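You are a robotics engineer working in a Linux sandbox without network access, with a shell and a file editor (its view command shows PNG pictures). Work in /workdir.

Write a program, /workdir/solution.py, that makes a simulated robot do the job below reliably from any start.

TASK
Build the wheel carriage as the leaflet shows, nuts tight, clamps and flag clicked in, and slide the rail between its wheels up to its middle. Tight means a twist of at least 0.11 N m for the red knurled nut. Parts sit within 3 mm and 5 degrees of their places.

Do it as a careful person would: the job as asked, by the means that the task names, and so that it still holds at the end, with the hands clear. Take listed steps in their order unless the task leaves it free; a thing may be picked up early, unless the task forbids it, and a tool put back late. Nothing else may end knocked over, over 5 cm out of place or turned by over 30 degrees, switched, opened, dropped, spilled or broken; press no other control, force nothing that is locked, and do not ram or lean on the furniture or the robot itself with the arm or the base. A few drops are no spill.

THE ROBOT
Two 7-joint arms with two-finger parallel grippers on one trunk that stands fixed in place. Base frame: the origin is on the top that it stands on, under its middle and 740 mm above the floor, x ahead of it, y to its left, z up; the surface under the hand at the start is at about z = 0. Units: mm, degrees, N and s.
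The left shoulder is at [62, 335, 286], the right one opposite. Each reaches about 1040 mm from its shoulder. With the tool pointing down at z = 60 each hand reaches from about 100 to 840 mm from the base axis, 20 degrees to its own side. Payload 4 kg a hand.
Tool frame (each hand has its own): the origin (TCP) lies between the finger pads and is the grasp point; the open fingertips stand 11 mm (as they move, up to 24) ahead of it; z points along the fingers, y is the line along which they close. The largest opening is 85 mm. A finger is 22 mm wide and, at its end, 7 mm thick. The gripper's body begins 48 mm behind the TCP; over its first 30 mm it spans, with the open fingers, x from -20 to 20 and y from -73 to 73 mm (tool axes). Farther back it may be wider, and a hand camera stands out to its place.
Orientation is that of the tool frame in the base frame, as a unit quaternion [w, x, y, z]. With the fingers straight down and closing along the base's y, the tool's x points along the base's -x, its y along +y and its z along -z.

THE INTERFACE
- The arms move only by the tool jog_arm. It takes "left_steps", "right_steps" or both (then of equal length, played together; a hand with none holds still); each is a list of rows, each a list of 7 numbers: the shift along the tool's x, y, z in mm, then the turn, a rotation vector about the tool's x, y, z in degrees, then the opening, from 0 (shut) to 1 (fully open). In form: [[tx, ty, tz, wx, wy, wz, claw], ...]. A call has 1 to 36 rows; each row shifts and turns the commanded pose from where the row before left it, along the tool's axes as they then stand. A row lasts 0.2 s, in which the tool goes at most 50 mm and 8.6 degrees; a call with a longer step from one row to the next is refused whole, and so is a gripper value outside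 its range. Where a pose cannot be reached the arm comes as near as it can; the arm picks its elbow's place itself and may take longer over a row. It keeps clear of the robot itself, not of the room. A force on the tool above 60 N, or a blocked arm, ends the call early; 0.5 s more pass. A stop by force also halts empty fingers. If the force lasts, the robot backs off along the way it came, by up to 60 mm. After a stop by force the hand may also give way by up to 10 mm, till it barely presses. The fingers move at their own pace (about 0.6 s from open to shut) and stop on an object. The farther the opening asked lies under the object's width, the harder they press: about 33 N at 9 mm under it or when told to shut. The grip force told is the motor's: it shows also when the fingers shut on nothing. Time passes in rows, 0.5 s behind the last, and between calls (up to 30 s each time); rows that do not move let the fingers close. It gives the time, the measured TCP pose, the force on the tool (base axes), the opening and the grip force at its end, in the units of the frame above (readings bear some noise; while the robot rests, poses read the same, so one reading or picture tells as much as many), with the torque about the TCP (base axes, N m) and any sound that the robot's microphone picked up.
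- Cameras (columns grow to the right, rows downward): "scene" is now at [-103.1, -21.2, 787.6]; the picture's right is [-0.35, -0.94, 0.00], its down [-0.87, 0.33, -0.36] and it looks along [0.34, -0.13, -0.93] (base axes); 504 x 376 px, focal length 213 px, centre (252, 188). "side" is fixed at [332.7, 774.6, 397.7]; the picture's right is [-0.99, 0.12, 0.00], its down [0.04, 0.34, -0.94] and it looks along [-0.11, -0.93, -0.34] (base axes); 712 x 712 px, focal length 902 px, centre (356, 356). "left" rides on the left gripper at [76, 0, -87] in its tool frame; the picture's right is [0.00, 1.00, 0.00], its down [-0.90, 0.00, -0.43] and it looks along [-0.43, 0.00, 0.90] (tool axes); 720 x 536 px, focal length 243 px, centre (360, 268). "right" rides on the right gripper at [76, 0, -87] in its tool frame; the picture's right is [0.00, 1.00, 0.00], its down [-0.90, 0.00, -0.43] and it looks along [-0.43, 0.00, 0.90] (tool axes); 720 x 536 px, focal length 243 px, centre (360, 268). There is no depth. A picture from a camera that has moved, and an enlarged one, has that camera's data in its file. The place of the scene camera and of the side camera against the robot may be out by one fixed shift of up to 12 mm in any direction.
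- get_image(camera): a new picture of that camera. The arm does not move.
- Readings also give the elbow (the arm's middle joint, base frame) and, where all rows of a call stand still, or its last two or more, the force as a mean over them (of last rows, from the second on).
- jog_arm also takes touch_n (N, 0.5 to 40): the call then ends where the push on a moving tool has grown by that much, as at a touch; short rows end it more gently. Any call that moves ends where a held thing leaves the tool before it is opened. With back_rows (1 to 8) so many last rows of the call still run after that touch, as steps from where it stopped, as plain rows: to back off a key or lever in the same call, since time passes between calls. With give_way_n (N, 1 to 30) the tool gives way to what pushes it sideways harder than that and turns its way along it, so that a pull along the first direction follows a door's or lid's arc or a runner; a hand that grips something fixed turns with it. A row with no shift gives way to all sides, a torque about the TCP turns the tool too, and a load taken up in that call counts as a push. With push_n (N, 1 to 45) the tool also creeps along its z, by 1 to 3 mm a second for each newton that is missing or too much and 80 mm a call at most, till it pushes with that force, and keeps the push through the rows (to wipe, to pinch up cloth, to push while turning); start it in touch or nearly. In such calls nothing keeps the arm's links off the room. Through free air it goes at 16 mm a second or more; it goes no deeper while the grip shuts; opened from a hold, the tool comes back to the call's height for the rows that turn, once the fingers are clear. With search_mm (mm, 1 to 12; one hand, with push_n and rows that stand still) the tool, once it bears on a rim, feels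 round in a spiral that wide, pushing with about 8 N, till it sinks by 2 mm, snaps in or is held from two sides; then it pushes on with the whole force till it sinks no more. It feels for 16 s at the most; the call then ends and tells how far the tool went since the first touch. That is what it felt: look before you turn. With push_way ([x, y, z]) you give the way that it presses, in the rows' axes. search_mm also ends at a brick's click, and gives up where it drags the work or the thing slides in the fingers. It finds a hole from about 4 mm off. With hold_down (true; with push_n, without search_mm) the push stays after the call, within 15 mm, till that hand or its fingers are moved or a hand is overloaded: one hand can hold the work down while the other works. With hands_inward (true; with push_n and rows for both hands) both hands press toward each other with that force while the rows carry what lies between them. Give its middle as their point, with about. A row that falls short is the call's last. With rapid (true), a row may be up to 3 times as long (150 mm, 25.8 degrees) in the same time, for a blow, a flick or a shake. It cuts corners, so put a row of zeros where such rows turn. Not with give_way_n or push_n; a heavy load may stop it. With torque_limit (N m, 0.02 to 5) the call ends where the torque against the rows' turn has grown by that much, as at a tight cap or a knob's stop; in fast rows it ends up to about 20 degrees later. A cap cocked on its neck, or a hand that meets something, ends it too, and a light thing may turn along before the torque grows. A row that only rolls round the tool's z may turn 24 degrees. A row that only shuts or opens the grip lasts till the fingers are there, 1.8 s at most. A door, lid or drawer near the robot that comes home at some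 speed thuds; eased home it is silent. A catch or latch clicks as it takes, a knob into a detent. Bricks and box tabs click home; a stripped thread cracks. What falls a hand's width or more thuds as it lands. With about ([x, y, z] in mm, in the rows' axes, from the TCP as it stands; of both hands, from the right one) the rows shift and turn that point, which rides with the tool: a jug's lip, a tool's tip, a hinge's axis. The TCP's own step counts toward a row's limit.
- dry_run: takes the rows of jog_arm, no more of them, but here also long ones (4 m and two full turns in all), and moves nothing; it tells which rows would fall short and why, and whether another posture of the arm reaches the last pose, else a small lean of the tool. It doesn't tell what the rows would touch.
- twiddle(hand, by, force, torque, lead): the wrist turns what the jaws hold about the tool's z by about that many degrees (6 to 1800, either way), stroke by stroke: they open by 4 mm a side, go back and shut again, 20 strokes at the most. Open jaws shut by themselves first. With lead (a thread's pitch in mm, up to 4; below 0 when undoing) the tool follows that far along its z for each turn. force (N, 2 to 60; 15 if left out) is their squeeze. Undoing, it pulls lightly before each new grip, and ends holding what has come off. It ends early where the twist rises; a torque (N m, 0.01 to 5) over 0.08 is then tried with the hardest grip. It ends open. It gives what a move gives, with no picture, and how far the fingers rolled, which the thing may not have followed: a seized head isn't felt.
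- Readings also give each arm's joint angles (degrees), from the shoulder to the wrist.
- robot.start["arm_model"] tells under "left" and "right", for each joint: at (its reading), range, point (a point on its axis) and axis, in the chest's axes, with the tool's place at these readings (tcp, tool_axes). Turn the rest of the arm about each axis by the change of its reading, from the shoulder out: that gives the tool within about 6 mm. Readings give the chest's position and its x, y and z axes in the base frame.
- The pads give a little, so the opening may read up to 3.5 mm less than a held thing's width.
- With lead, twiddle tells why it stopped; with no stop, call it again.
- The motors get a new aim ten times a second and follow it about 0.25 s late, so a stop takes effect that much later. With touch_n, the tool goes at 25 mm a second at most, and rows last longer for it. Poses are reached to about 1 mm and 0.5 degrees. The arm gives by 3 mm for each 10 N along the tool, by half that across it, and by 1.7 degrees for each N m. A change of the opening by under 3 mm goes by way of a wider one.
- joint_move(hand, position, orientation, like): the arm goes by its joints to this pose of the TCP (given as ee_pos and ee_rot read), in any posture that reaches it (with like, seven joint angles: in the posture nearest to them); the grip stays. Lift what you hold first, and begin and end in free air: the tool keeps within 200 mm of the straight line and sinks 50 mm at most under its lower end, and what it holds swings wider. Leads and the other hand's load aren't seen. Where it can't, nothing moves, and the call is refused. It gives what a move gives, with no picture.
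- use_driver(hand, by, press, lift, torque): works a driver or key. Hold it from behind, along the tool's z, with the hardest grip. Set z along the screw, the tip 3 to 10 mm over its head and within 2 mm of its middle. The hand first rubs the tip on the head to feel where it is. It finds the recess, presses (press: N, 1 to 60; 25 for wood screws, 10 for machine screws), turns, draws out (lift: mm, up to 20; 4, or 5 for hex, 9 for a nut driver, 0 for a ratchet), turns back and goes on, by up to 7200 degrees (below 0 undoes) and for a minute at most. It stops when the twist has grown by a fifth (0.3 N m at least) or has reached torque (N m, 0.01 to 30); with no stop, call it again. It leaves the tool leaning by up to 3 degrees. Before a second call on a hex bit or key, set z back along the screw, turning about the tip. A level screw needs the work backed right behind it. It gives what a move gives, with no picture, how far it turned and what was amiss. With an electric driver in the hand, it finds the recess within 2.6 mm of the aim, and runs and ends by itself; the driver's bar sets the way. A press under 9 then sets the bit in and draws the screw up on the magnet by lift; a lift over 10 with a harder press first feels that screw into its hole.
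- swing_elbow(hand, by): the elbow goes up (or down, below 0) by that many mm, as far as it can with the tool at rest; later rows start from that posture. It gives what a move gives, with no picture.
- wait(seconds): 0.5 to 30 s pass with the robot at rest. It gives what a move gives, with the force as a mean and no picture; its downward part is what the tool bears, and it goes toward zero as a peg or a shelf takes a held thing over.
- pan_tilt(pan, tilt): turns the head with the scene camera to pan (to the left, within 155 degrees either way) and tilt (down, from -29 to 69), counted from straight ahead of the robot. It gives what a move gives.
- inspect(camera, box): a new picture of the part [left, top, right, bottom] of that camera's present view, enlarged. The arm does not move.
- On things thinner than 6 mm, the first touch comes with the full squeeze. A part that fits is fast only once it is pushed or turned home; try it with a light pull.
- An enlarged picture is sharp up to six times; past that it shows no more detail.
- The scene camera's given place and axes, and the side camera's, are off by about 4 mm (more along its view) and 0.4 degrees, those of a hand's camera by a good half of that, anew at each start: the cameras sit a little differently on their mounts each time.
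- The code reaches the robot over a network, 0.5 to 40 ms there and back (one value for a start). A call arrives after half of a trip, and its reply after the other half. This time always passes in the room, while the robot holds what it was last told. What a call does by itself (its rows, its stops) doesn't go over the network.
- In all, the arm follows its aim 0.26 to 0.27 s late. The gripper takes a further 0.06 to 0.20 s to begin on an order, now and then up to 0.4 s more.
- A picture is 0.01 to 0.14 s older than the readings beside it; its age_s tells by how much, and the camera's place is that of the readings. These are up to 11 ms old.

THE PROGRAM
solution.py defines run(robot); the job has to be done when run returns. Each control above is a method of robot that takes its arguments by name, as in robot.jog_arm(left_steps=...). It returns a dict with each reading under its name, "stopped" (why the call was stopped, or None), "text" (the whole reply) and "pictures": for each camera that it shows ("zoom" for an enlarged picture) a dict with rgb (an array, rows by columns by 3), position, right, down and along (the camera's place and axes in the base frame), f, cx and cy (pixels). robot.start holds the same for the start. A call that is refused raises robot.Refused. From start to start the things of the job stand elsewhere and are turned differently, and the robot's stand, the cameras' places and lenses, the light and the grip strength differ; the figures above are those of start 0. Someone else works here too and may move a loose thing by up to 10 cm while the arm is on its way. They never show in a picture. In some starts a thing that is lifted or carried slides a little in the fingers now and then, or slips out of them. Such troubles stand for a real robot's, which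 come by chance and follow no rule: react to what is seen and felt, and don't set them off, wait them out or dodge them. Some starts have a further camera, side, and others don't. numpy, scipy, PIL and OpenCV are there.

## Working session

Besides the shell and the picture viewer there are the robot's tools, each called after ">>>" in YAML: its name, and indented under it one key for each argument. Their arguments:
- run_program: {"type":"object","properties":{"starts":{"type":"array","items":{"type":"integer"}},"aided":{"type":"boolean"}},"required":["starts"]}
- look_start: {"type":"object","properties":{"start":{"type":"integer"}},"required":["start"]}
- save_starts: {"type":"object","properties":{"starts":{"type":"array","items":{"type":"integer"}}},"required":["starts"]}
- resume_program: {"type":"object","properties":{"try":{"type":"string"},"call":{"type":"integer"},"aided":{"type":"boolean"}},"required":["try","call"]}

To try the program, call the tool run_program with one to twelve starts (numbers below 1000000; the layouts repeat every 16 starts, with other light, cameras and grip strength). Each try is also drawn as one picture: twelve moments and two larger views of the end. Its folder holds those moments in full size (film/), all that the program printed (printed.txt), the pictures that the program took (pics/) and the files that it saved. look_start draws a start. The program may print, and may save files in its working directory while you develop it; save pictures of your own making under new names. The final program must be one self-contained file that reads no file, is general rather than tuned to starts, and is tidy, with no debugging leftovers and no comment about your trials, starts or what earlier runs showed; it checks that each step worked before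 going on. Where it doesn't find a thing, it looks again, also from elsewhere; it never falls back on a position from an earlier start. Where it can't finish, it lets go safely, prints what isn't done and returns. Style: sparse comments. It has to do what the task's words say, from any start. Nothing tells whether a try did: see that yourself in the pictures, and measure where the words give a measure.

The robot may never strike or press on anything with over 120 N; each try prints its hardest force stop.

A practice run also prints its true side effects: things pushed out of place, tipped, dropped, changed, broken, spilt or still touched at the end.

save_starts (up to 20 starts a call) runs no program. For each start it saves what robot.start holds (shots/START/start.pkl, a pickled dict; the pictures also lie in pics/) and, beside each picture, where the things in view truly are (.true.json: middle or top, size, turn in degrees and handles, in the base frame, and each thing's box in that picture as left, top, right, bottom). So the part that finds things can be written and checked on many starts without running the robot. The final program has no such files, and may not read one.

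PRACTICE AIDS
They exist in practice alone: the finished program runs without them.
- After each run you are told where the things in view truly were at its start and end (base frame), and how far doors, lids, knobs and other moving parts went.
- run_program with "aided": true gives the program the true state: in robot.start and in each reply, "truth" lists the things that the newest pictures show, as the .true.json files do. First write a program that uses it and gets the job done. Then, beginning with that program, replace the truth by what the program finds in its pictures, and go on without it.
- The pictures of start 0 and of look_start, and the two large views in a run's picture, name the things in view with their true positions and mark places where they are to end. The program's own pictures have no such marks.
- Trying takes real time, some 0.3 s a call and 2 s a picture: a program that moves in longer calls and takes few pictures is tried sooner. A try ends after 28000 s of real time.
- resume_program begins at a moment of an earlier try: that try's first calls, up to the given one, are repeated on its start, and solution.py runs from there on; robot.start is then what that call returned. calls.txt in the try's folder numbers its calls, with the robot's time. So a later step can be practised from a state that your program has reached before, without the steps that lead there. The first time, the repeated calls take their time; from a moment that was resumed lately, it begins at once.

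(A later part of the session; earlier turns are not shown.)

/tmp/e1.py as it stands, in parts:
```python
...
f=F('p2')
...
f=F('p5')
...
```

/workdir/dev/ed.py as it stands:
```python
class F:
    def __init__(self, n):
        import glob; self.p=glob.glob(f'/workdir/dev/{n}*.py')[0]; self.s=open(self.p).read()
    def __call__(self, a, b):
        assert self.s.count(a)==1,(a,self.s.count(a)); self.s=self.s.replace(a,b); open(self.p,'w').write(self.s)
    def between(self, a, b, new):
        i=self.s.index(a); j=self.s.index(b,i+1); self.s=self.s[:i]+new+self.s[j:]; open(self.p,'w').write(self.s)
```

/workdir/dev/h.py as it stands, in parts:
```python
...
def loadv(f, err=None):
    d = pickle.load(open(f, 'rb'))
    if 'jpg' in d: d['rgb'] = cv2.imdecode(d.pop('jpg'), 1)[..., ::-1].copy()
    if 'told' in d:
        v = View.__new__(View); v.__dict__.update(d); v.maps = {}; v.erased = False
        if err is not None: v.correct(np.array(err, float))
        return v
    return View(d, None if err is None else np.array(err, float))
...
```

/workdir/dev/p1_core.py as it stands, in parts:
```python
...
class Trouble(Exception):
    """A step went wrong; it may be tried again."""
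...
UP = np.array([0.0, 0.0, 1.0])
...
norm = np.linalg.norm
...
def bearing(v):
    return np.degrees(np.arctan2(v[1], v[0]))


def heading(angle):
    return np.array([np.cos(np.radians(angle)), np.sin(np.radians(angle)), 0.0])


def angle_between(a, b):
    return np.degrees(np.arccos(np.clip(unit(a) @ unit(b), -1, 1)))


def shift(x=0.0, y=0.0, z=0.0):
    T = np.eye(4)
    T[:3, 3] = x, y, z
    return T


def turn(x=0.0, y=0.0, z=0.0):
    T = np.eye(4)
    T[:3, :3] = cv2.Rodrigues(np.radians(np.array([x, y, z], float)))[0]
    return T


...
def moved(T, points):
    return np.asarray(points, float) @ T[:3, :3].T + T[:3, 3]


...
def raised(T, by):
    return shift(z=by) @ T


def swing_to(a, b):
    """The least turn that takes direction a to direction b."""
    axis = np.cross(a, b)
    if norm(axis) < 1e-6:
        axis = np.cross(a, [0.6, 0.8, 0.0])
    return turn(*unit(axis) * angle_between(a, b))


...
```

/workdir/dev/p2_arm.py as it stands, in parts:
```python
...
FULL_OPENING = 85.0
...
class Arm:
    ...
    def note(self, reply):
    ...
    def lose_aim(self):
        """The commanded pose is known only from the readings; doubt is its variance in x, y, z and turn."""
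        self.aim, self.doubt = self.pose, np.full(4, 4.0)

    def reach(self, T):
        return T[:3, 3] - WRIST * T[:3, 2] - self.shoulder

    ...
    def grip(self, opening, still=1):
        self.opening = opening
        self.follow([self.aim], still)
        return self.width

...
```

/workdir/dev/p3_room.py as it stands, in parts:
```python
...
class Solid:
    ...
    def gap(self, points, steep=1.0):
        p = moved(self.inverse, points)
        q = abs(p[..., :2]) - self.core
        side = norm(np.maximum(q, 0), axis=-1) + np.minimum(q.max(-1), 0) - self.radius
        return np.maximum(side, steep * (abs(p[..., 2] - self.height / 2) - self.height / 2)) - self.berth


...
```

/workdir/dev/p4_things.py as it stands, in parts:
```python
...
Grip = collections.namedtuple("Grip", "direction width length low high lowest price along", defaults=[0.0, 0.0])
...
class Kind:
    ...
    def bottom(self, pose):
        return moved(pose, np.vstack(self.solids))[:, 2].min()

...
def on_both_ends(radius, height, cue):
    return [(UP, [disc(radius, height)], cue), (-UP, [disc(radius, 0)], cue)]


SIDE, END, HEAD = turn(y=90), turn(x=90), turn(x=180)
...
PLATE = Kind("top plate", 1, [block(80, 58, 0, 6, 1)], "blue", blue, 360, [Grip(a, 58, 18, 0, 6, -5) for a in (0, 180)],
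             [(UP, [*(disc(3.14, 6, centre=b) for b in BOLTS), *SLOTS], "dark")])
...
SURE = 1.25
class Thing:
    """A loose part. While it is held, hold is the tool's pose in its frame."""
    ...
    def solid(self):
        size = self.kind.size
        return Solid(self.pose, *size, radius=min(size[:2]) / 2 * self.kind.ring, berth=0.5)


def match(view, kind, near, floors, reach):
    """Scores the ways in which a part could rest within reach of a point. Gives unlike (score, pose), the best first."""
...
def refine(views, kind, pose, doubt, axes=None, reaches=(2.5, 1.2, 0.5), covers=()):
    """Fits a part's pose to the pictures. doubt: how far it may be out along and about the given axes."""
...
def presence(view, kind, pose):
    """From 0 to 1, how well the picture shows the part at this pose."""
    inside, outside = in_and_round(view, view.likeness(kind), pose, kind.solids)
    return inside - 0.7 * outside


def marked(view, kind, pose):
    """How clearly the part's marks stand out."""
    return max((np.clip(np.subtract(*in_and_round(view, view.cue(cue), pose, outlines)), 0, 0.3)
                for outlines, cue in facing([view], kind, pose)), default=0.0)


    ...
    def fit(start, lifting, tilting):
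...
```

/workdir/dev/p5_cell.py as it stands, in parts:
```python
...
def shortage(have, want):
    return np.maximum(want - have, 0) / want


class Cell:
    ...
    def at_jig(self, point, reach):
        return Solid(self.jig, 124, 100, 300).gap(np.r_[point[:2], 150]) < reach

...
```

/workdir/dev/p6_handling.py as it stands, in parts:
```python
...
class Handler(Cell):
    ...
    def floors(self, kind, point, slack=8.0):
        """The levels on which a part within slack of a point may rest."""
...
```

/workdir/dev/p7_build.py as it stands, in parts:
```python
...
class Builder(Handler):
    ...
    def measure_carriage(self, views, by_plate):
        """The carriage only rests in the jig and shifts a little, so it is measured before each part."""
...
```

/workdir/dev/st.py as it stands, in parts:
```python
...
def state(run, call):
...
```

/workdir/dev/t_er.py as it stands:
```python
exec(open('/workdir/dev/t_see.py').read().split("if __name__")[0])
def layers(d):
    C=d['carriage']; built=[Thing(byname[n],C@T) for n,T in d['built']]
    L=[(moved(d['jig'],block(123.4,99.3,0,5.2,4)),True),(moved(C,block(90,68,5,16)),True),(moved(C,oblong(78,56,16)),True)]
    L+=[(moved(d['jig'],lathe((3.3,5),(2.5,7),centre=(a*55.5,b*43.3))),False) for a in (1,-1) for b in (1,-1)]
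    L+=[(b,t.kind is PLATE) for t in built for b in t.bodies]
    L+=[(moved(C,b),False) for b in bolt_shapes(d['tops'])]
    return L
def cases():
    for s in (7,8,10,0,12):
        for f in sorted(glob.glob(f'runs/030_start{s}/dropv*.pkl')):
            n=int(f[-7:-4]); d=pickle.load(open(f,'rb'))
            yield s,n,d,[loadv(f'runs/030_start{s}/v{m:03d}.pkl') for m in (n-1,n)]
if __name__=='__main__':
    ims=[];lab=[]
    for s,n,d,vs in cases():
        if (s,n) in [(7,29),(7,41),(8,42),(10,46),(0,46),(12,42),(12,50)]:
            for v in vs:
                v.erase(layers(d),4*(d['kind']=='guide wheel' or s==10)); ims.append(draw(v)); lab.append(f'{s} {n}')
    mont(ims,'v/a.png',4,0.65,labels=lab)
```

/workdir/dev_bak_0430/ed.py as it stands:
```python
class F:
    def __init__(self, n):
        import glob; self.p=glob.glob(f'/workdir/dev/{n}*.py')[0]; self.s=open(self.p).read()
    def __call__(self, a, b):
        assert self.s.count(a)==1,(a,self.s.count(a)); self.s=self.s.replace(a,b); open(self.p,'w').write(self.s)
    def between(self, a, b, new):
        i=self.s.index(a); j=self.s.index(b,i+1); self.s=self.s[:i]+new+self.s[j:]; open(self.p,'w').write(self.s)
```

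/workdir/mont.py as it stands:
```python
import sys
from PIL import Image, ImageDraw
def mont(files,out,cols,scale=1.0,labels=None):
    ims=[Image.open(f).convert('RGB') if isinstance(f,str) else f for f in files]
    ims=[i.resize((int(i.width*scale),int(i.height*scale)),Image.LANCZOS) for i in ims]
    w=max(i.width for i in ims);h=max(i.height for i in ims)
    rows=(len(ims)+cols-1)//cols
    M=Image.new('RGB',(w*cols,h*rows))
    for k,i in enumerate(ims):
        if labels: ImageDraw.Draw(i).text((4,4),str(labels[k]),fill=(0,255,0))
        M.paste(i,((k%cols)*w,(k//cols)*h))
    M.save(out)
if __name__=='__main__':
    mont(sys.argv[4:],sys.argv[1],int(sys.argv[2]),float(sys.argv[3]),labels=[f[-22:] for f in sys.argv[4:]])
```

```bash
cd /workdir && awk '/^\[(7[0-9]|8[0-9]|9[0-9]|10[0-9]|11[0-5]) /' runs/031_start3/log.txt | cut -c1-230 | awk '/ dry /{n++; if(n>3) next} {print}'; grep -n "park\|calibrate" runs/031_start3/log.txt | head; sed -n 1,30p runs/031_start3/log.txt | cut -c1-160; cat dev/t_see.py dev/h.py dev/st.py
```

```text
[72 108s] go right [282.4  63.5  95. ] yaw 150 swing 0 True off [0.7 0.4 0. ] J [ 50  36 -16 102  14  44  77]
[73 108s] examine v020 False spacer [282.4  63.5   5. ] tilt 0 yaw -3 sc 2.59
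[75 110s] go right [317.   43.5 230. ] yaw 150 swing 0 True off [-1.  -0.1  0.4] J [ 43  25 -18  91   8  66  87]
[76 110s] scan v021 [1, 1, 3, 3, 2, 1, 5, 1]
[78 113s] go right [240.2 132.9  95. ] yaw 150 swing 0 True off [ 1.   1.4 -1.4] J [ 58  40 -16  92  14  49  69]
[79 113s] examine v022 True spacer [240.5 132.4   5. ] tilt 0 yaw 23 sc 2.68
[82 115s] go right [240.5 132.4  72.5] yaw 173 swing 0 True off [ 0.1  1.5 -0.6] J [ 56  43 -21  94  20  47  88]
[82 115s] best right price 2.1 [240.5 132.4  25.5] yaw 173 swing 0 open 26 of 28
[86 121s] picked v023 hex spacer w 12.0 12.0 hold [ 0.9  0.  20.4] r [ 0.2  0.2 90. ]
[87 121s] dry right_steps right hand would fall short: row 2 (row 2: the arm would meet the other arm; short by 12.0 mm and 0.0 degrees; another posture of the arm reaches the last pose)
[88 121s] dry right_steps right hand would fall short: row 2, 3 (row 2: the arm would meet the other arm; short by 21.0 mm and 0.0 degrees; another posture of the arm reaches the last pose)
[89 121s] dry right_steps right hand would fall short: row 2, 3, 4, 5, 6, 7 (row 2: the arm would meet the other arm; short by 23.0 mm and 0.0 degrees; another posture of the arm reaches the last pose)
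[89 121s] go right [ 294.2 -258.9  113.4] yaw 165 swing 0 False off [-51.8 391.8 -39.7] J [ 55  43 -22  94  20  47  88]
[92 121s] go right [ 293.1 -257.8  113.4] yaw -75 swing 0 False off [-50.7 390.7 -39.7] J [ 55  43 -22  94  20  47  88]
[95 121s] go right [ 292.7 -259.2  113.4] yaw 45 swing 0 False off [-50.4 392.1 -39.7] J [ 55  43 -22  94  20  47  88]
[98 121s] go right [ 293.9 -258.   113.4] yaw -135 swing 0 False off [-51.5 390.9 -39.7] J [ 55  43 -22  94  20  47  88]
[101 121s] go right [ 293.6 -259.4  113.4] yaw 105 swing 0 False off [-51.2 392.4 -39.7] J [ 55  43 -22  94  20  47  88]
[104 121s] go right [ 292.5 -258.4  113.4] yaw -15 swing 0 False off [-50.1 391.3 -39.7] J [ 55  43 -22  94  20  47  88]
[104 121s] best None of 6
[104 121s] TROUBLE the hex spacer cannot be brought to its place
[104 121s] BACK OFF
[105 125s] jog_arm right hand out of reach, approached as far as the arm can: row 7 (row 7: the arm would meet the other arm; short by 3.0 mm and 0.0 degrees)
[108 127s] go right [283.3  28.1  50.4] yaw 165 swing 0 True off [-4.  -1.3 -0.9] J [ 46  38 -18 111  20  34  88]
[108 127s] best right price 0.0 [283.3  28.1  25.4] yaw 165 swing 0 open None of 33
[109 127s] hold v024 moved [ 0.2  0.1 -0. ] 0.0deg w 12.0 shares [0.81] pres 0.97
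[110 130s] lower to -3.0 f3: +2.9 side [ 2.  -0.4] F [-0.2  0.   0.8] STOP
[114 134s] go right [284.5  28.   95. ] yaw 180 swing 0 True off [2.6 0.6 0.8] J [ 39  35 -26 107  22  43 103]
[115 134s] examine v025 True spacer [284.2  28.1   5. ] tilt 0 yaw 16 sc 2.66
10:[20 33s] calibrate left True [ 307.4 -244.5] [ 0.8 -0.6  2.4 -0.   0.  -0.2] bias [-0.4 -0.5 -0.2]
17:[36 58s] calibrate right True [ 308.1 -243.8] [-1.2 -0.5 -3.8  0.2  0.1 -0.3] bias [ 0.2  0.1 -0.1]
601:[940 1152s] ===== park real 1286
[0 0s] ===== prepare real 0
[2 5s] jump right True [  23.   13.   55.  101.  -12.   71. -145.] [ -19.   10.    2.  100.   -0.   70. -158.]
[4 9s] go right [  99.9 -556.5  400. ] yaw -80 swing 0 True off [-0.8 -1.   0.5] J [-29 -17  36 100  10  93 -16]
[6 12s] jump right True [-29. -17.  36. 100.  10.  93. -16.] [-75. -12.   4. 100.   1.  92.  -1.]
[8 17s] go left [268.5 232.8 400. ] yaw -25 swing 0 True off [-0.5  0.5 -0.9] J [ 32 -12   6 100   1  92  -2]
[10 23s] go left [ 371.9 -236.   155. ] yaw -176 swing 0 True off [-0.5  1.5 -1.7] J [ 53  56 -22  49  19  78 106]
[13 27s] go left [ 310.4 -231.3  130. ] yaw -101 swing 0 True off [ 0.4 -0.5 -0.9] J [63 51 -7 61  6 69 32]
[16 30s] go left [ 256.2 -215.   155. ] yaw -31 swing 0 True off [ 1.  -0.8 -0.8] J [ 75  44  11  70  -8  67 -33]
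[19 33s] go left [ 296.7 -256.4  130. ] yaw 44 swing 0 True off [ 1.2  1.7 -2.1] J [ 79  54  27  58 -22  73 -99]
[20 33s] calibrate left True [ 307.4 -244.5] [ 0.8 -0.6  2.4 -0.   0.  -0.2] bias [-0.4 -0.5 -0.2]
[22 38s] go left [268.5 232.8 400. ] yaw -25 swing 0 True off [0.6 0.9 0.2] J [ 69 -16  32 100   8  93 -14]
[24 41s] jump left True [ 70. -16.  32. 100.   8.  93. -13.] [ 26. -12.   2. 100.   0.  92.   0.]
[26 48s] go right [ 345.2 -291.1  155. ] yaw 129 swing 0 True off [ 0.1  0.  -1.2] J [-19  13 -32 127  11  42 109]
[29 52s] go right [ 301.6 -256.7  130. ] yaw 54 swing 0 True off [-0.5  0.2 -0.1] J [  2  11 -18 135   6  34  30]
[32 55s] go right [ 252.7 -228.1  155. ] yaw -16 swing 0 True off [-0.7  0.8 -1. ] J [ 16   3 -12 138   1  40 -45]
[35 58s] go right [ 310.7 -229.5  130. ] yaw -91 swing 0 True off [-0.3  0.2 -0.3] J [  22   12    0  133    0   35 -112]
[36 58s] calibrate right True [ 308.1 -243.8] [-1.2 -0.5 -3.8  0.2  0.1 -0.3] bias [ 0.2  0.1 -0.1]
[39 68s] go right [ 102.  -139.7  230. ] yaw -150 swing 0 True off [ 0.6  0.5 -2.9] J [ 52 -10 -21 131  -4  59 140]
[41 68s] scan v010 [0, 0, 2, 0, 0, 0, 2, 0]
[43 71s] go right [262.5  -3.7 230. ] yaw 180 swing 0 True off [ 1.7 -0.3 -3.5] J [ 46  16 -14 104   4  60 118]
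[45 71s] scan v012 [0, 0, 3, 0, 0, 1, 4, 0]
[47 75s] go right [ 420.3 -185.8  230. ] yaw 150 swing 0 True off [-0.2  1.2 -1.9] J [ 20  16  -2 104   0  61 128]
[48 75s] scan v013 [1, 1, 3, 1, 1, 1, 4, 0]
[50 79s] go right [ 568.7 -362.6  230. ] yaw 120 swing 0 True off [ 0.9  0.2 -1. ] J [  2  31  10  80  -6  70 129]
[51 79s] scan v014 [1, 1, 3, 1, 2, 1, 4, 1]
[53 82s] go right [ 393.6 -524.   230. ] yaw 90 swing 0 True off [ 0.4  0.6 -1.6] J [-13  16  22 104  -7  61 128]
[54 82s] scan v015 [1, 1, 3, 3, 2, 1, 5, 1]
[56 86s] go right [ 230.5 -361.8  230. ] yaw 90 swing 0 True off [-1.  -1.  -2.2] J [  0 -14   8 134   2  60  98]
[57 86s] scan v016 [1, 1, 3, 3, 2, 1, 5, 1]
[59 89s] go right [ 454.2 -293.6  148. ] yaw 90 swing 0 True off [-1.4 -1.  -0.9] J [  7  23   3 110  -2  47  87]
exec(open('/workdir/dev/h.py').read())
byname={k.name:k for k in KINDS}
def fits(run):
    out=[]
    with open(run+'/fits.pkl','rb') as f:
        while True:
            try: out.append(pickle.load(f))
            except EOFError: return out
def show(run,name,F=None,crop=None):
    v=loadv(f'{run}/{name}.pkl'); im=draw(v,gamma=.7)
    for d in (F or fits(run)):
        if d['view']!=name: continue
        v2=View.__new__(View); v2.__dict__.update(v.__dict__); v2.rgb=np.array(im)
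        if d['what']=='carriage': im=draw(v2,raised(d['pose'],DECK) if d['plate'] else d['pose'],[(PLATE.solids,0),(PLATE.marks[0][1],0)] if d['plate'] else [(bolt_shapes(d['tops']),0)],gamma=1,col=(255,0,255))
        else:
            k=byname[d['kind']]; im=draw(v2,d['pose'],[(k.solids,0)]+facing([v],k,d['pose']),gamma=1)
    return im
if __name__=='__main__':
    ims=[];lab=[]
    for a in sys.argv[3:]:
        if ':' in a: run,a=a.split(':'); run=glob.glob('runs/*'+run)[0] if '_' in run else sorted(glob.glob('runs/*start'+run))[-1]
        ims.append(show(run,f'v{int(a):03d}')); lab.append(run[5:]+' '+a)
    mont(ims,'v/a.png',int(sys.argv[1]),float(sys.argv[2]),labels=lab)
"""dev helpers: exec the parts, load views, draw."""
import glob, pickle, sys, os
import numpy as np
os.chdir('/workdir')
for _f in sorted(glob.glob('dev/p[0-9]_*.py')): exec(compile(open(_f).read(), _f, 'exec'), globals())
sys.path.insert(0, '/workdir')
from mont import mont
from PIL import Image, ImageDraw
np.set_printoptions(precision=2, suppress=True, linewidth=200)
def loadv(f, err=None):
    d = pickle.load(open(f, 'rb'))
    if 'jpg' in d: d['rgb'] = cv2.imdecode(d.pop('jpg'), 1)[..., ::-1].copy()
    if 'told' in d:
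        v = View.__new__(View); v.__dict__.update(d); v.maps = {}; v.erased = False
        if err is not None: v.correct(np.array(err, float))
        return v
    return View(d, None if err is None else np.array(err, float))
def draw(view, T=None, shape=(), covers=(), gamma=0.7, pts=None, col=(0,255,0)):
    im = (255*(view.rgb/255.)**gamma).astype(np.uint8).copy()
    for solids, cue in shape:
        p, n = outline(view, T, solids, covers)
        if len(p):
            for u in view.project(moved(T, p)): cv2.circle(im, (int(u[0]), int(u[1])), 0, col, -1)
    if pts is not None:
        for u in view.project(np.array(pts, float).reshape(-1,3)): cv2.circle(im, (int(u[0]), int(u[1])), 2, (255,0,255), -1)
    return Image.fromarray(im)
def tri(obs):
    A=np.zeros((3,3));b=np.zeros(3)
    for v,uv in obs:
        d=unit(v.camera[:3,:3]@np.r_[(np.array(uv)-v.centre)/v.f,1]);M=np.eye(3)-np.outer(d,d);A+=M;b+=M@v.eye
    return np.linalg.solve(A,b)
E0=[0.65,1.81,0.77,-0.11,-0.06,0.17]
exec(open('/workdir/dev/t_see.py').read().split("if __name__")[0]); exec(open('dev/fake.py').read())
def state(run, call):
    run=glob.glob('runs/*'+run)[0]; r=Fake(int(run.split('start')[1])%16); c=Builder(r)
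    class U(pickle.Unpickler):
        def persistent_load(s,p): return r if p[0]=='robot' else globals()[p[1]] if p[0]=='cls' else byname[p[1]]
    fresh=[a.__dict__ for a in c.arms]
    k,d=U(open(f'{run}/state{call}.pkl','rb')).load(); c.__dict__.update(d)
    for a,f in zip(c.arms,fresh): a.__dict__={**f,**a.__dict__}
    return c,fits(run)
```

```bash
cd /workdir && awk '/^\[(46[0-9]|47[0-9]|48[0-9]|49[0-2]) /' runs/031_start0/log.txt | cut -c1-200; python3 dev/t_see.py 3 0.7 031_start0:69 70 71 031_start15:60 77 80 031_start17:70 031_start15:53 54
```

```text
[461 625s] go left [320.9  29.3 230. ] yaw -30 swing 0 True off [ 0.6  0.8 -1. ] J [ 56  17  10 102  -3  62 -15]
[462 625s] scan v066 [1, 0, 0, 2, 2, 0, 0, 1]
[464 628s] go left [ 278.1 -146.   101.5] yaw -30 swing 0 True off [ 0.8 -0.  -0.8] J [ 70  41   8  87  -6  52 -30]
[465 628s] examine v067 True nut [ 275.  -146.7    6. ] tilt 0 yaw 0 sc 2.32
[468 633s] go left [ 275.  -121.7   69.9] yaw -90 swing 34 True off [-0.5  0.7  0.7] J [ 30  41 -31 124   9  -8  31]
[468 633s] best left price 9.7 [ 275.  -141.2   28.8] yaw -90 swing 34 open 32 of 1
[472 640s] picked v068 red knurled nut w 17.8 17.8 hold [-7.7 -0.  22.7] r [  0.  -33.7   0. ]
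[476 647s] jump left True [ 17.  28. -47. 117.   6.  14.  29.] [ 54.  20.   2. 119. -58.  24.  88.]
[479 650s] go left [270.6  -8.2 117.1] yaw -135 swing 34 True off [0.2 0.2 0.3] J [ 31  33  -3 115 -44  49 136]
[479 650s] best left price 0.3 [270.6  -8.2  81.1] yaw -135 swing 34 open None of 16
[481 651s] hold v069 moved [ 0.2 -0.7 -0. ] 0.0deg w 17.8 shares [0.43] pres 0.80
[481 651s] TROUBLE the carriage is not in its place in the jig
[481 651s] BACK OFF
[485 655s] go left [ 388.7 -126.    54.1] yaw -120 swing 34 True off [-0.9  2.4  0.5] J [ 36  49  -1  92 -49  46 121]
[485 655s] best left price 0.0 [ 388.7 -126.    29.1] yaw -120 swing 34 open None of 14
[486 655s] hold v070 moved [ 0.2 -0.  -0. ] 0.0deg w 17.8 shares [0.58] pres 0.83
[487 659s] lower to -3.0 f3: +3.0 side [-0.6 -1. ] F [-0.3 -0.7 -0.4] STOP
[491 664s] go left [ 385.2 -131.6   96. ] yaw -120 swing 0 True off [-0.7 -1.4 -0.6] J [ 68  47  24  78 -20  59  80]
[492 664s] examine v071 False nut [ 385.2 -131.6    6. ] tilt 0 yaw -120 sc 2.32
```

View /workdir/v/a.png

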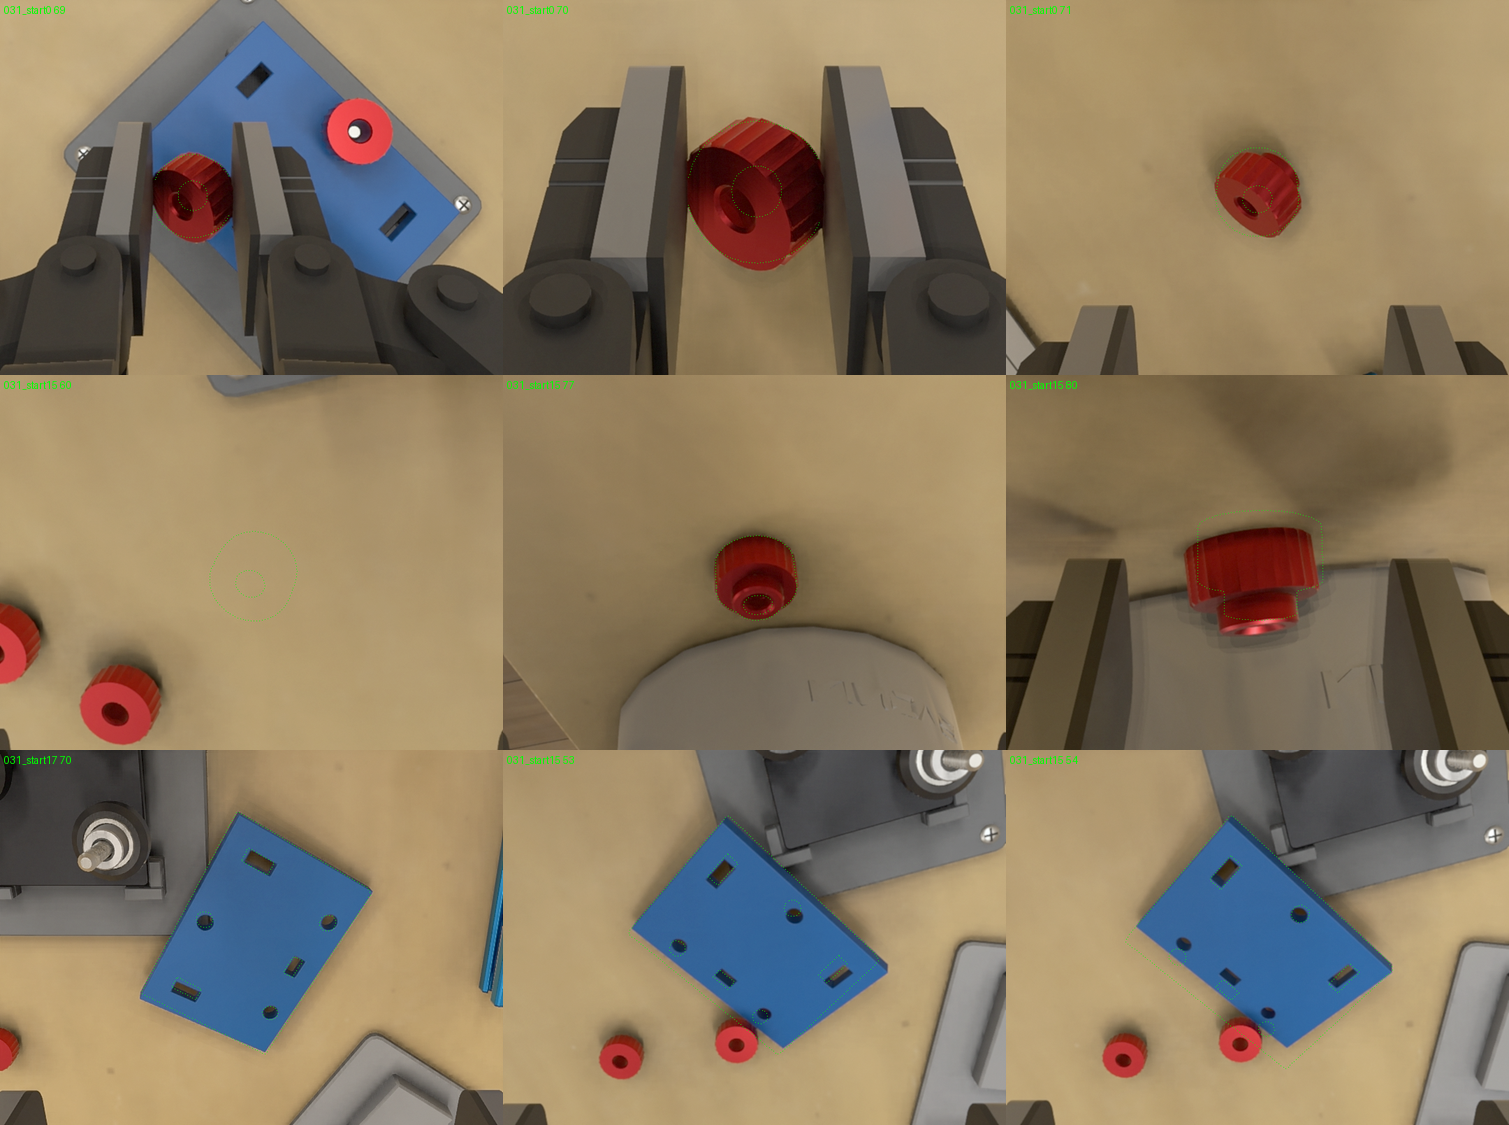

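```bash
cd /workdir && grep -h "examine.*\(plate\|rail\)" runs/02[69]_start*/log.txt | awk '{print $6, $NF}' | sort | awk '{a[$1]=a[$1]" "$2} END{for(k in a) print k, a[k]}'; grep -h "examine.*True \(nut\|wheel\|spacer\|clamp\|flag\)" runs/02[69]_start*/log.txt | awk '{print $6, $NF}' | sort | awk '{a[$1]=a[$1]" "$2; n[$1]++} END{for(k in a) print k, n[k], substr(a[k],1,100)}'; cat dev/t_er2.py | head -40; ls runs/030_start*/ | head -30
```

```text
rail  2.10 2.19 2.20 2.22 2.23 2.27 2.27 2.30 2.34 2.36 2.41 2.43 2.45
plate  2.63 2.64 2.64 2.65 2.65 2.65 2.66 2.66 2.67 2.67 2.67 2.69 2.69 2.69 2.70 2.70 2.70 2.70 2.72 2.72 2.72 2.73 2.73 2.77 2.78 2.79 2.80 2.80 2.80 2.80
spacer 92  2.25 2.25 2.25 2.29 2.29 2.33 2.35 2.35 2.36 2.36 2.37 2.37 2.38 2.38 2.38 2.38 2.38 2.39 2.40 2.40
flag 14  2.23 2.24 2.25 2.33 2.37 2.37 2.38 2.39 2.39 2.42 2.42 2.42 2.43 2.45
wheel 52  1.96 1.98 2.01 2.02 2.02 2.06 2.39 2.45 2.46 2.48 2.52 2.53 2.54 2.55 2.56 2.56 2.56 2.57 2.57 2.57
nut 42  2.15 2.33 2.41 2.45 2.47 2.49 2.50 2.52 2.52 2.52 2.52 2.54 2.54 2.54 2.55 2.56 2.57 2.57 2.57 2.58
clamp 29  2.39 2.41 2.53 2.58 2.62 2.63 2.64 2.64 2.67 2.67 2.68 2.68 2.68 2.68 2.68 2.68 2.68 2.69 2.69 2.69
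exec(open('/workdir/dev/st.py').read())
exec(open('/workdir/dev/t_er.py').read().split("\n",1)[1].split("if __name__")[0])
import time
ims=[];lab=[]
for s,n,d,vs in cases():
    if len(sys.argv)>1 and str(s) not in sys.argv[1].split(','): continue
    c=Builder(Fake(s)); c.jig=d['jig']; c.arm.carriage=d['carriage']; c.tops=d['tops']; c.built=[Thing(byname[a],T) for a,T in d['built']]
    k=byname[d['kind']]
    tr=[t for v in vs for t in v.truth if t['name']==k.name] if isinstance(vs[0].truth[0],dict) and 'name' in vs[0].truth[0] else None
    pts=np.unique(np.array([t['centre'] for t in tr],float),axis=0)
    pts=[p for p in pts if c.at_jig(p,25) and min(norm((p-moved(d['carriage'],[*b,0]))[:2]) for b in BOLTS)>2.5]
    out=[]
    for v in vs:
        c.arm.look=lambda *a:v
        c.look_for(k,c.jig[:3,3],0)
        found=[t for t in spot(v,[k],[],c.floors,0.4) if c.at_jig(t.middle,15+k.radius)]
        out.append(found)
    print(s,n,k.name,'truth',[p.tolist() for p in pts],'spots',[[f'{t.middle.round()} {t.score:.2f}' for t in f] for f in out])
    for t in out[0] or out[1]:
        t0=time.time(); fl=c.floors(k,t.middle); one=locate(vs[:1],k,t.middle,c.floors); r=locate(vs,k,t.middle,c.floors)
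        print('     ',fl,one and f'{one.score:.2f}',r and f'{r.middle} tilt {r.tilt:.0f} {r.score:.2f}',f'{time.time()-t0:.0f}s',flush=True)
        if r:
            for v in vs: ims.append(draw(v,r.pose,[(k.solids,0)]).crop((*(v.project(r.middle)-110),*(v.project(r.middle)+110)))); lab.append(f'{s} {n}')
mont(ims,'v/a.png',8,1,labels=lab)
runs/030_start0/:
calls.txt
dropv038.pkl
dropv042.pkl
dropv046.pkl
dropv050.pkl
film
film.png
fits.pkl
log.txt
pics
printed.txt
solution.py
v001.pkl
v002.pkl
v003.pkl
v004.pkl
v005.pkl
v006.pkl
v007.pkl
v008.pkl
v009.pkl
v010.pkl
v011.pkl
v012.pkl
v013.pkl
v014.pkl
v015.pkl
v016.pkl
v017.pkl
```

```bash
cd /workdir && cat > dev/t_tilt.py <<'EOF'
exec(open('/workdir/dev/st.py').read())
import time
ims=[]
for run,call,names in (('031_start17',419,(69,70)),('031_start15',332,(52,53)),('031_start0',362,(52,53))):
    c,F=state(run,call)
    vs=[loadv(f'runs/{run}/v{n:03d}.pkl') for n in names][::-1]
    tr=[t for t in vs[0].truth if t['name']=='top plate'][0]; print(run,{k:tr[k] for k in tr if k not in('box',)})
    near=[d for d in F if d['view']==f'v{names[1]:03d}'][0]['pose'][:3,3]
    lv=c.floors(PLATE,near); print(lv)
    for sc,start in match(vs[0],PLATE,near,lv,12):
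        t0=time.time()
        share,pose=refine(vs,PLATE,start,[6,6,10,12,12,10],reaches=(8,6,4,2,1,.5))
        t=Thing(PLATE,pose); print(f'  {sc:.2f} z{start[2,3]:.0f} yaw {bearing(start[:2,0]):.0f} ->',t.middle,f'tilt {t.tilt:.1f} share {share:.2f}',[round(presence(v,PLATE,pose)+marked(v,PLATE,pose),2) for v in vs],f'{time.time()-t0:.1f}s')
EOF
python3 dev/t_tilt.py
```

```text
031_start17 {'name': 'top plate', 'centre': [361.0, -4.0, 7.0], 'size': [80.0, 58.0, 6.0], 'yaw': -120.0, 'tilt': 8, 'foot_top_z': [0.0, 14.0]}
[15, 0]
  0.97 z0 yaw 61 -> [361.49  -5.16   5.55] tilt 8.0 share 0.57 [np.float64(1.01), np.float64(1.01)] 0.2s
  0.96 z0 yaw -118 -> [361.55  -5.     5.65] tilt 8.0 share 0.87 [np.float64(1.25), np.float64(1.23)] 0.1s
  0.89 z15 yaw -118 -> [361.55  -5.     5.66] tilt 8.0 share 0.87 [np.float64(1.25), np.float64(1.23)] 0.1s
  0.89 z15 yaw 57 -> [361.49  -5.15   5.57] tilt 8.0 share 0.57 [np.float64(1.01), np.float64(1.01)] 0.1s
031_start15 {'name': 'top plate', 'centre': [237.0, 170.0, 11.0], 'size': [80.0, 58.0, 6.0], 'yaw': -102.0, 'tilt': 163, 'foot_top_z': [0.0, 22.0]}
[15, 0]
  0.89 z0 yaw 77 -> [236.41 168.82   9.71] tilt 17.2 share 0.70 [np.float64(1.26), np.float64(1.22)] 0.1s
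  0.88 z15 yaw 77 -> [236.42 168.82   9.73] tilt 17.2 share 0.70 [np.float64(1.26), np.float64(1.22)] 0.1s
  0.88 z0 yaw -101 -> [236.39 168.82   9.64] tilt 17.2 share 0.52 [np.float64(1.01), np.float64(0.96)] 0.1s
  0.87 z15 yaw -105 -> [236.4  168.82   9.66] tilt 17.2 share 0.52 [np.float64(1.01), np.float64(0.96)] 0.1s
031_start0 {'name': 'top plate', 'centre': [264.0, -75.0, 11.0], 'size': [80.0, 58.0, 6.0], 'yaw': -109.0, 'tilt': 12, 'foot_top_z': [0.0, 22.0]}
[15, 0]
  0.95 z15 yaw -109 -> [264.   -75.49  10.78] tilt 12.8 share 0.82 [np.float64(1.24), np.float64(1.24)] 0.2s
  0.95 z15 yaw 73 -> [263.98 -75.54  10.76] tilt 13.0 share 0.57 [np.float64(0.97), np.float64(1.01)] 0.2s
```

```bash
cd /workdir && ls shots | head -20; python3 - <<'EOF'
import sys,glob; sys.path.insert(0,'/workdir')
from mont import mont
from PIL import Image
fs=[glob.glob(f'shots/{s}/pics/*scene.png')[0] for s in (1,3,5,9,13,15)]
mont([Image.open(f).convert('RGB') for f in fs],'v/a.png',3,1,labels=[f[6:8] for f in fs])
EOF
```

```text
0
1
10
11
12
13
14
15
2
3
4
5
6
7
8
9
```

View /workdir/v/a.png

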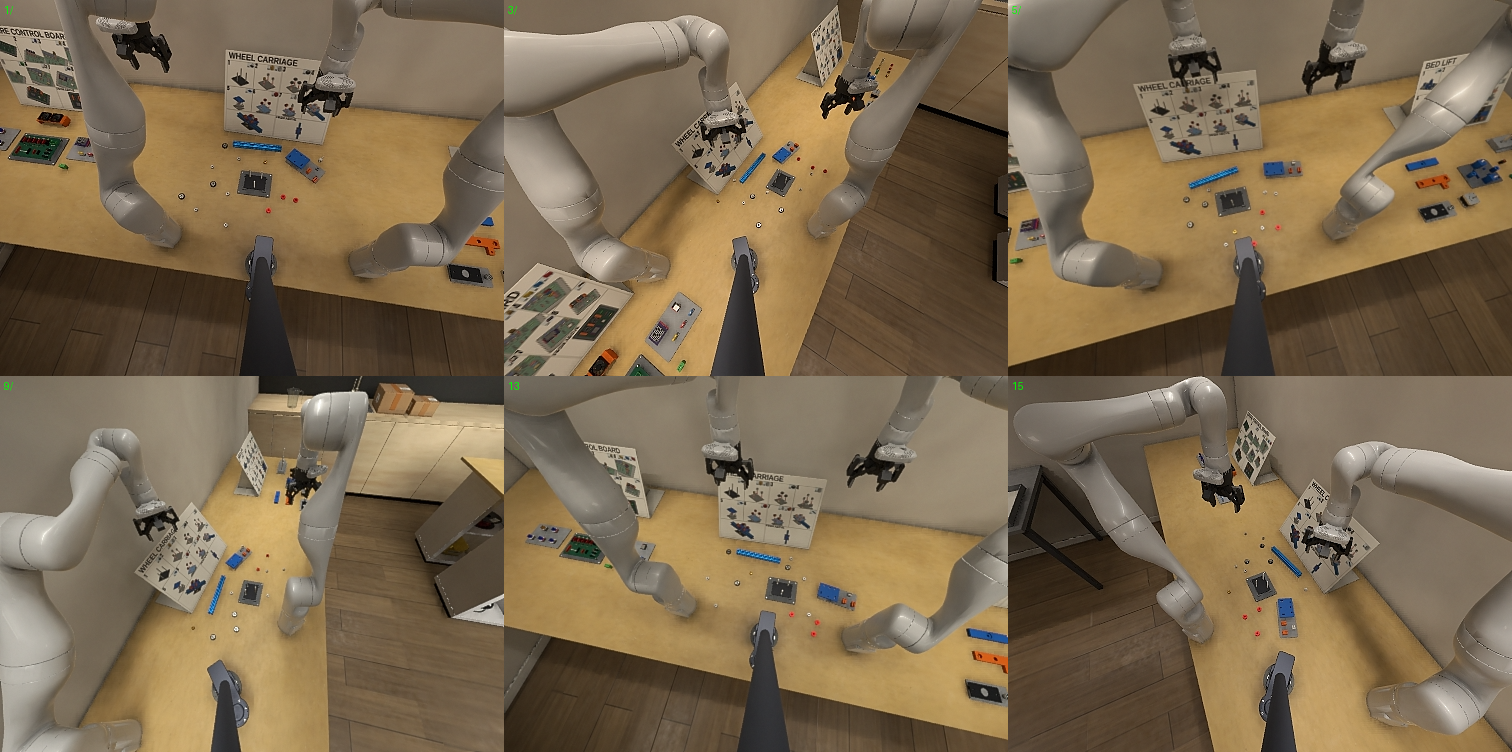

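```bash
cd /workdir && cat > /tmp/e.py <<'EOF'
exec(open('dev/ed.py').read())
f=F('p2')
f("135 - abs(azimuth)","165 - abs(azimuth)")
f("""        self.bench = self.carriage = None
        self.parked = self.snapped = False
        self.opening = FULL_OPENING
        self.note(robot.start)
        self.lose_aim()
""","""        self.bench = self.carriage = None
        self.parked = self.snapped = False
        self.opening, self.rest = FULL_OPENING, self.shoulder
        self.note(robot.start)
        self.lose_aim()
""")
f=F('p5')
f("        arm.parked = True\n","        arm.parked, arm.rest = True, arm.aim[:3, 3]\n")
f("""        return 2 * shortage(margin, 25) + (turning / 400 if arm is self.arm else change)
""","""        other = self.arms[arm is self.arms[0]]
        apart = min(norm((arm.reach(T) + arm.shoulder - other.rest)[:2]) for T in poses)
        return 2 * shortage(margin, 25) + 12 * shortage(apart, 170) + (turning / 400 if arm is self.arm else change)
""")
f=F('p4')
f("""on_both_ends(3.1, 12, "dark"), [SIDE, HEAD])""","""on_both_ends(3.1, 12, "dark"), [SIDE, HEAD, turn(y=51)])""")
f("""[Grip(a, 58, 18, 0, 6, -5) for a in (0, 180)],
""","""
             [Grip(a, 58, 18, 0, 6, lowest, 2 * (lowest > 0) + abs(along) / 8, along)
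              for a in (0, 180) for lowest in (-5, 1) for along in (0, -20, 20)],
""")
f('''"blue", blue, 360, 
''','''"blue", blue, 360,
''')
f("""        doubt = [3, 3, 4 * lifting, 3 * tilting, 3 * tilting, 10 * bool(spins)]
        share, pose = refine(views, kind, start, doubt, reaches=(3 + kind.radius / 30, 2, 1, 0.5))
""","""        wide = tilting * kind.large
        doubt = [3, 3, 4 * lifting + 6 * wide, 3 * tilting + 9 * wide * (kind is PLATE), 3 * tilting + 9 * wide, 10 * bool(spins)]
        share, pose = refine(views, kind, start, doubt, reaches=(8, 6) * wide + (3 + kind.radius / 30, 2, 1, 0.5))
""")
f("""    if several and not dim and angle_between(thing.pose[2, :3], start[2, :3]) < 5:
        return fit(shift(*thing.middle) @ swing_to(thing.pose[:3, :3] @ start[2, :3], UP) @ shift(*-thing.middle) @ thing.pose, True, False)
    return thing
""","""    if several and not dim and angle_between(thing.pose[2, :3], start[2, :3]) < (2 if kind.large else 5):
        thing = fit(shift(*thing.middle) @ swing_to(thing.pose[:3, :3] @ start[2, :3], UP) @ shift(*-thing.middle) @ thing.pose, True, False)
    thing.pose = raised(thing.pose, max(min(levels) - kind.bottom(thing.pose), 0))
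    return thing
""")
f=F('p6')
f("""            cells = [(-115, 0), (115, 0), (350, 0), (350, -220), (115, -220), (-115, -220), (-350, -220), (-350, 0), (-300, 200), (300, 200)]
        points = [moved(self.jig, [u, v, 0]) for u, v in cells]
        return [p for p in points if not wider or p[0] > 50 and min(solid.gap(p) for solid in self.trunk) > 50]
""","""            cells = [(-115, 0), (115, 0), (400, 0), (400, 240), (400, -240), (115, -240), (-115, -240), (-400, -240), (-400, 0), (-400, 240)]
        return [moved(self.jig, [u, v, 0]) for u, v in cells]
""")
f("""and seen.score > SURE:
                    break""","""and seen.score > SURE + 0.35 * (kind is PLATE):
                    break""")
f("@ heading(grip.direction + 90)) > 0.3:","@ heading(grip.direction + 90)) > 0.3 + 0.2 * kind.large:")
f("""                              for grip in kind.grips for aside in (-6, 6) if self.at_jig(thing.middle, 10)]""",
  """                              for grip in kind.grips for aside in (-6, 6) if self.at_jig(thing.middle, 10) and not kind.large]""")
f("self.at_jig(thing.middle, 25)\n        solids","self.at_jig(thing.middle, 25 + 30 * thing.kind.large)\n        solids")
f=F('p7')
f("""        if share < 0.15:
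            raise Trouble("the carriage is not""","""        if share < 0.15 and not by_plate and not self.wanted[PLATE]:
            return self.measure_carriage(views, True)
        if share < 0.15:
            raise Trouble("the carriage is not""")
EOF
python3 /tmp/e.py && grep -n "^PLATE" -A4 dev/p4*; cat dev/fake.py | head -60; cat dev/t_plan.py
```

```text
83:PLATE = Kind("top plate", 1, [block(80, 58, 0, 6, 1)], "blue", blue, 360,
84-             [Grip(a, 58, 18, 0, 6, lowest, 2 * (lowest > 0) + abs(along) / 8, along)
85-              for a in (0, 180) for lowest in (-5, 1) for along in (0, -20, 20)],
86-             [(UP, [*(disc(3.14, 6, centre=b) for b in BOLTS), *SLOTS], "dark")])
87-RAIL = Kind("slotted rail", 1, [np.vstack([block(200, 18, 0, 20), block(200, 19.6, 1, 19)])], "blue", blue, 180, [Grip(0, 20, 18, 0, 20, 2, along=-62)])
"""kinematic stand-in for offline planning tests"""
class Fake:
    class Refused(Exception): pass
    def __init__(self, s):
        self.start = pickle.load(open(f'/workdir/shots/{s}/start.pkl','rb')); self.t=0; self.lifts=0
        self.k = {x: Arm(self, x) for x in ('left','right')}
        self.q = {x: self.k[x].joints for x in self.k}; self.T = {x: self.k[x].pose for x in self.k}; self.w={x:85. for x in self.k}; self.trail=[]
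    def reply(self, text=''):
        r = dict(stopped=None, text=text, time_s=self.t)
        for x in self.k:
            a,b,c,w = Rotation.from_matrix(self.T[x][:3,:3]).as_quat()
            r.update({x+'_ee_pos': self.T[x][:3,3], x+'_ee_rot': [w,a,b,c], x+'_ft_force':[0,0,0], x+'_torque':[0,0,0], x+'_grip_width': self.w[x], x+'_joint angles': self.q[x]})
        return r
    def play(self, k, real):
        x = 'left' if 'left_steps' in k else 'right'; a=self.k[x]; T,q=self.T[x],self.q[x]; bad=False
        for r in k[x+'_steps']:
            G = T@shift(*r[:3])@turn(*r[3:6])
            if real: assert norm(r[:3])<=50 and norm(r[3:6])<=8.6, r
            for P in a.steps(T,G): q=a.track(q,P)
            T=G; bad |= a.leeway(q)<0 or norm(a.chain(q)[2][:3,3]-T[:3,3])>3
            if real: self.trail.append((x,q)); self.t+=.2; self.w[x]=r[6]*85
        if real: self.T[x],self.q[x]=T,q; self.t+=.5
        return self.reply(('out of reach' if real else 'would fall short') if bad else '')
    def jog_arm(self, **k): return self.play(k, True)
    def dry_run(self, **k): return self.play(k, False)
    def swing_elbow(self, hand, by):
        a=self.k[hand]; self.q[hand]=a.track(a.track((a.posture(self.T[hand])[0]+self.q[hand])/2, self.T[hand]),self.T[hand]); self.t+=2; self.lifts+=1; return self.reply()
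    def joint_move(self, hand, position, orientation, like):
        w,x,y,z=orientation; T=shift(*position); T[:3,:3]=Rotation.from_quat([x,y,z,w]).as_matrix(); a=self.k[hand]
        self.jumps=getattr(self,'jumps',0)+1
        self.T[hand]=T; self.q[hand]=a.track(np.array(like),T); self.t+=4; return self.reply()
exec(open('/workdir/dev/h.py').read()); exec(open('dev/fake.py').read())
import time
for s in range(16):
    t0=time.time(); r=Fake(s); c=Cell(r); c.find_workplace()
    for a in c.arms: c.unfold(a); c.park(a)
    order = sorted(c.arms, key=lambda a: -norm(a.shoulder - c.jig[:3,3])); c.arm=order[1]; out=[]
    try:
        for arm in order:
            outward = bearing(c.jig[:3, 3] - arm.shoulder)
            for yaw, distance, aside in ((110, 135, 60), (35, 110, 15), (-35, 135, 60), (-110, 110, 15)):
                out.append(int(c.view_from(c.jig[:3, 3] + 20 * UP, distance, outward + arm.sign * -yaw, aside, [arm])))
        for u, v in ((-230,-110),(-230,110),(0,110),(230,110),(230,-110),(0,-110)):
            out.append(c.arm.side[0] if c.view_from(moved(c.jig,[u,v,0]),230) else '-')
        c.park(c.arm)
    except Trouble as e: out.append(str(e))
    g=min(gaps(c.furniture,[shift()],r.k[x].links(q))[0] for x,q in r.trail)
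    print(s,''.join(map(str,out)),round(r.t),'lifts',r.lifts,getattr(r,'jumps',0),'link gap',round(g),[round(bearing(a.reach(a.aim))) for a in c.arms],round(time.time()-t0,1))
```

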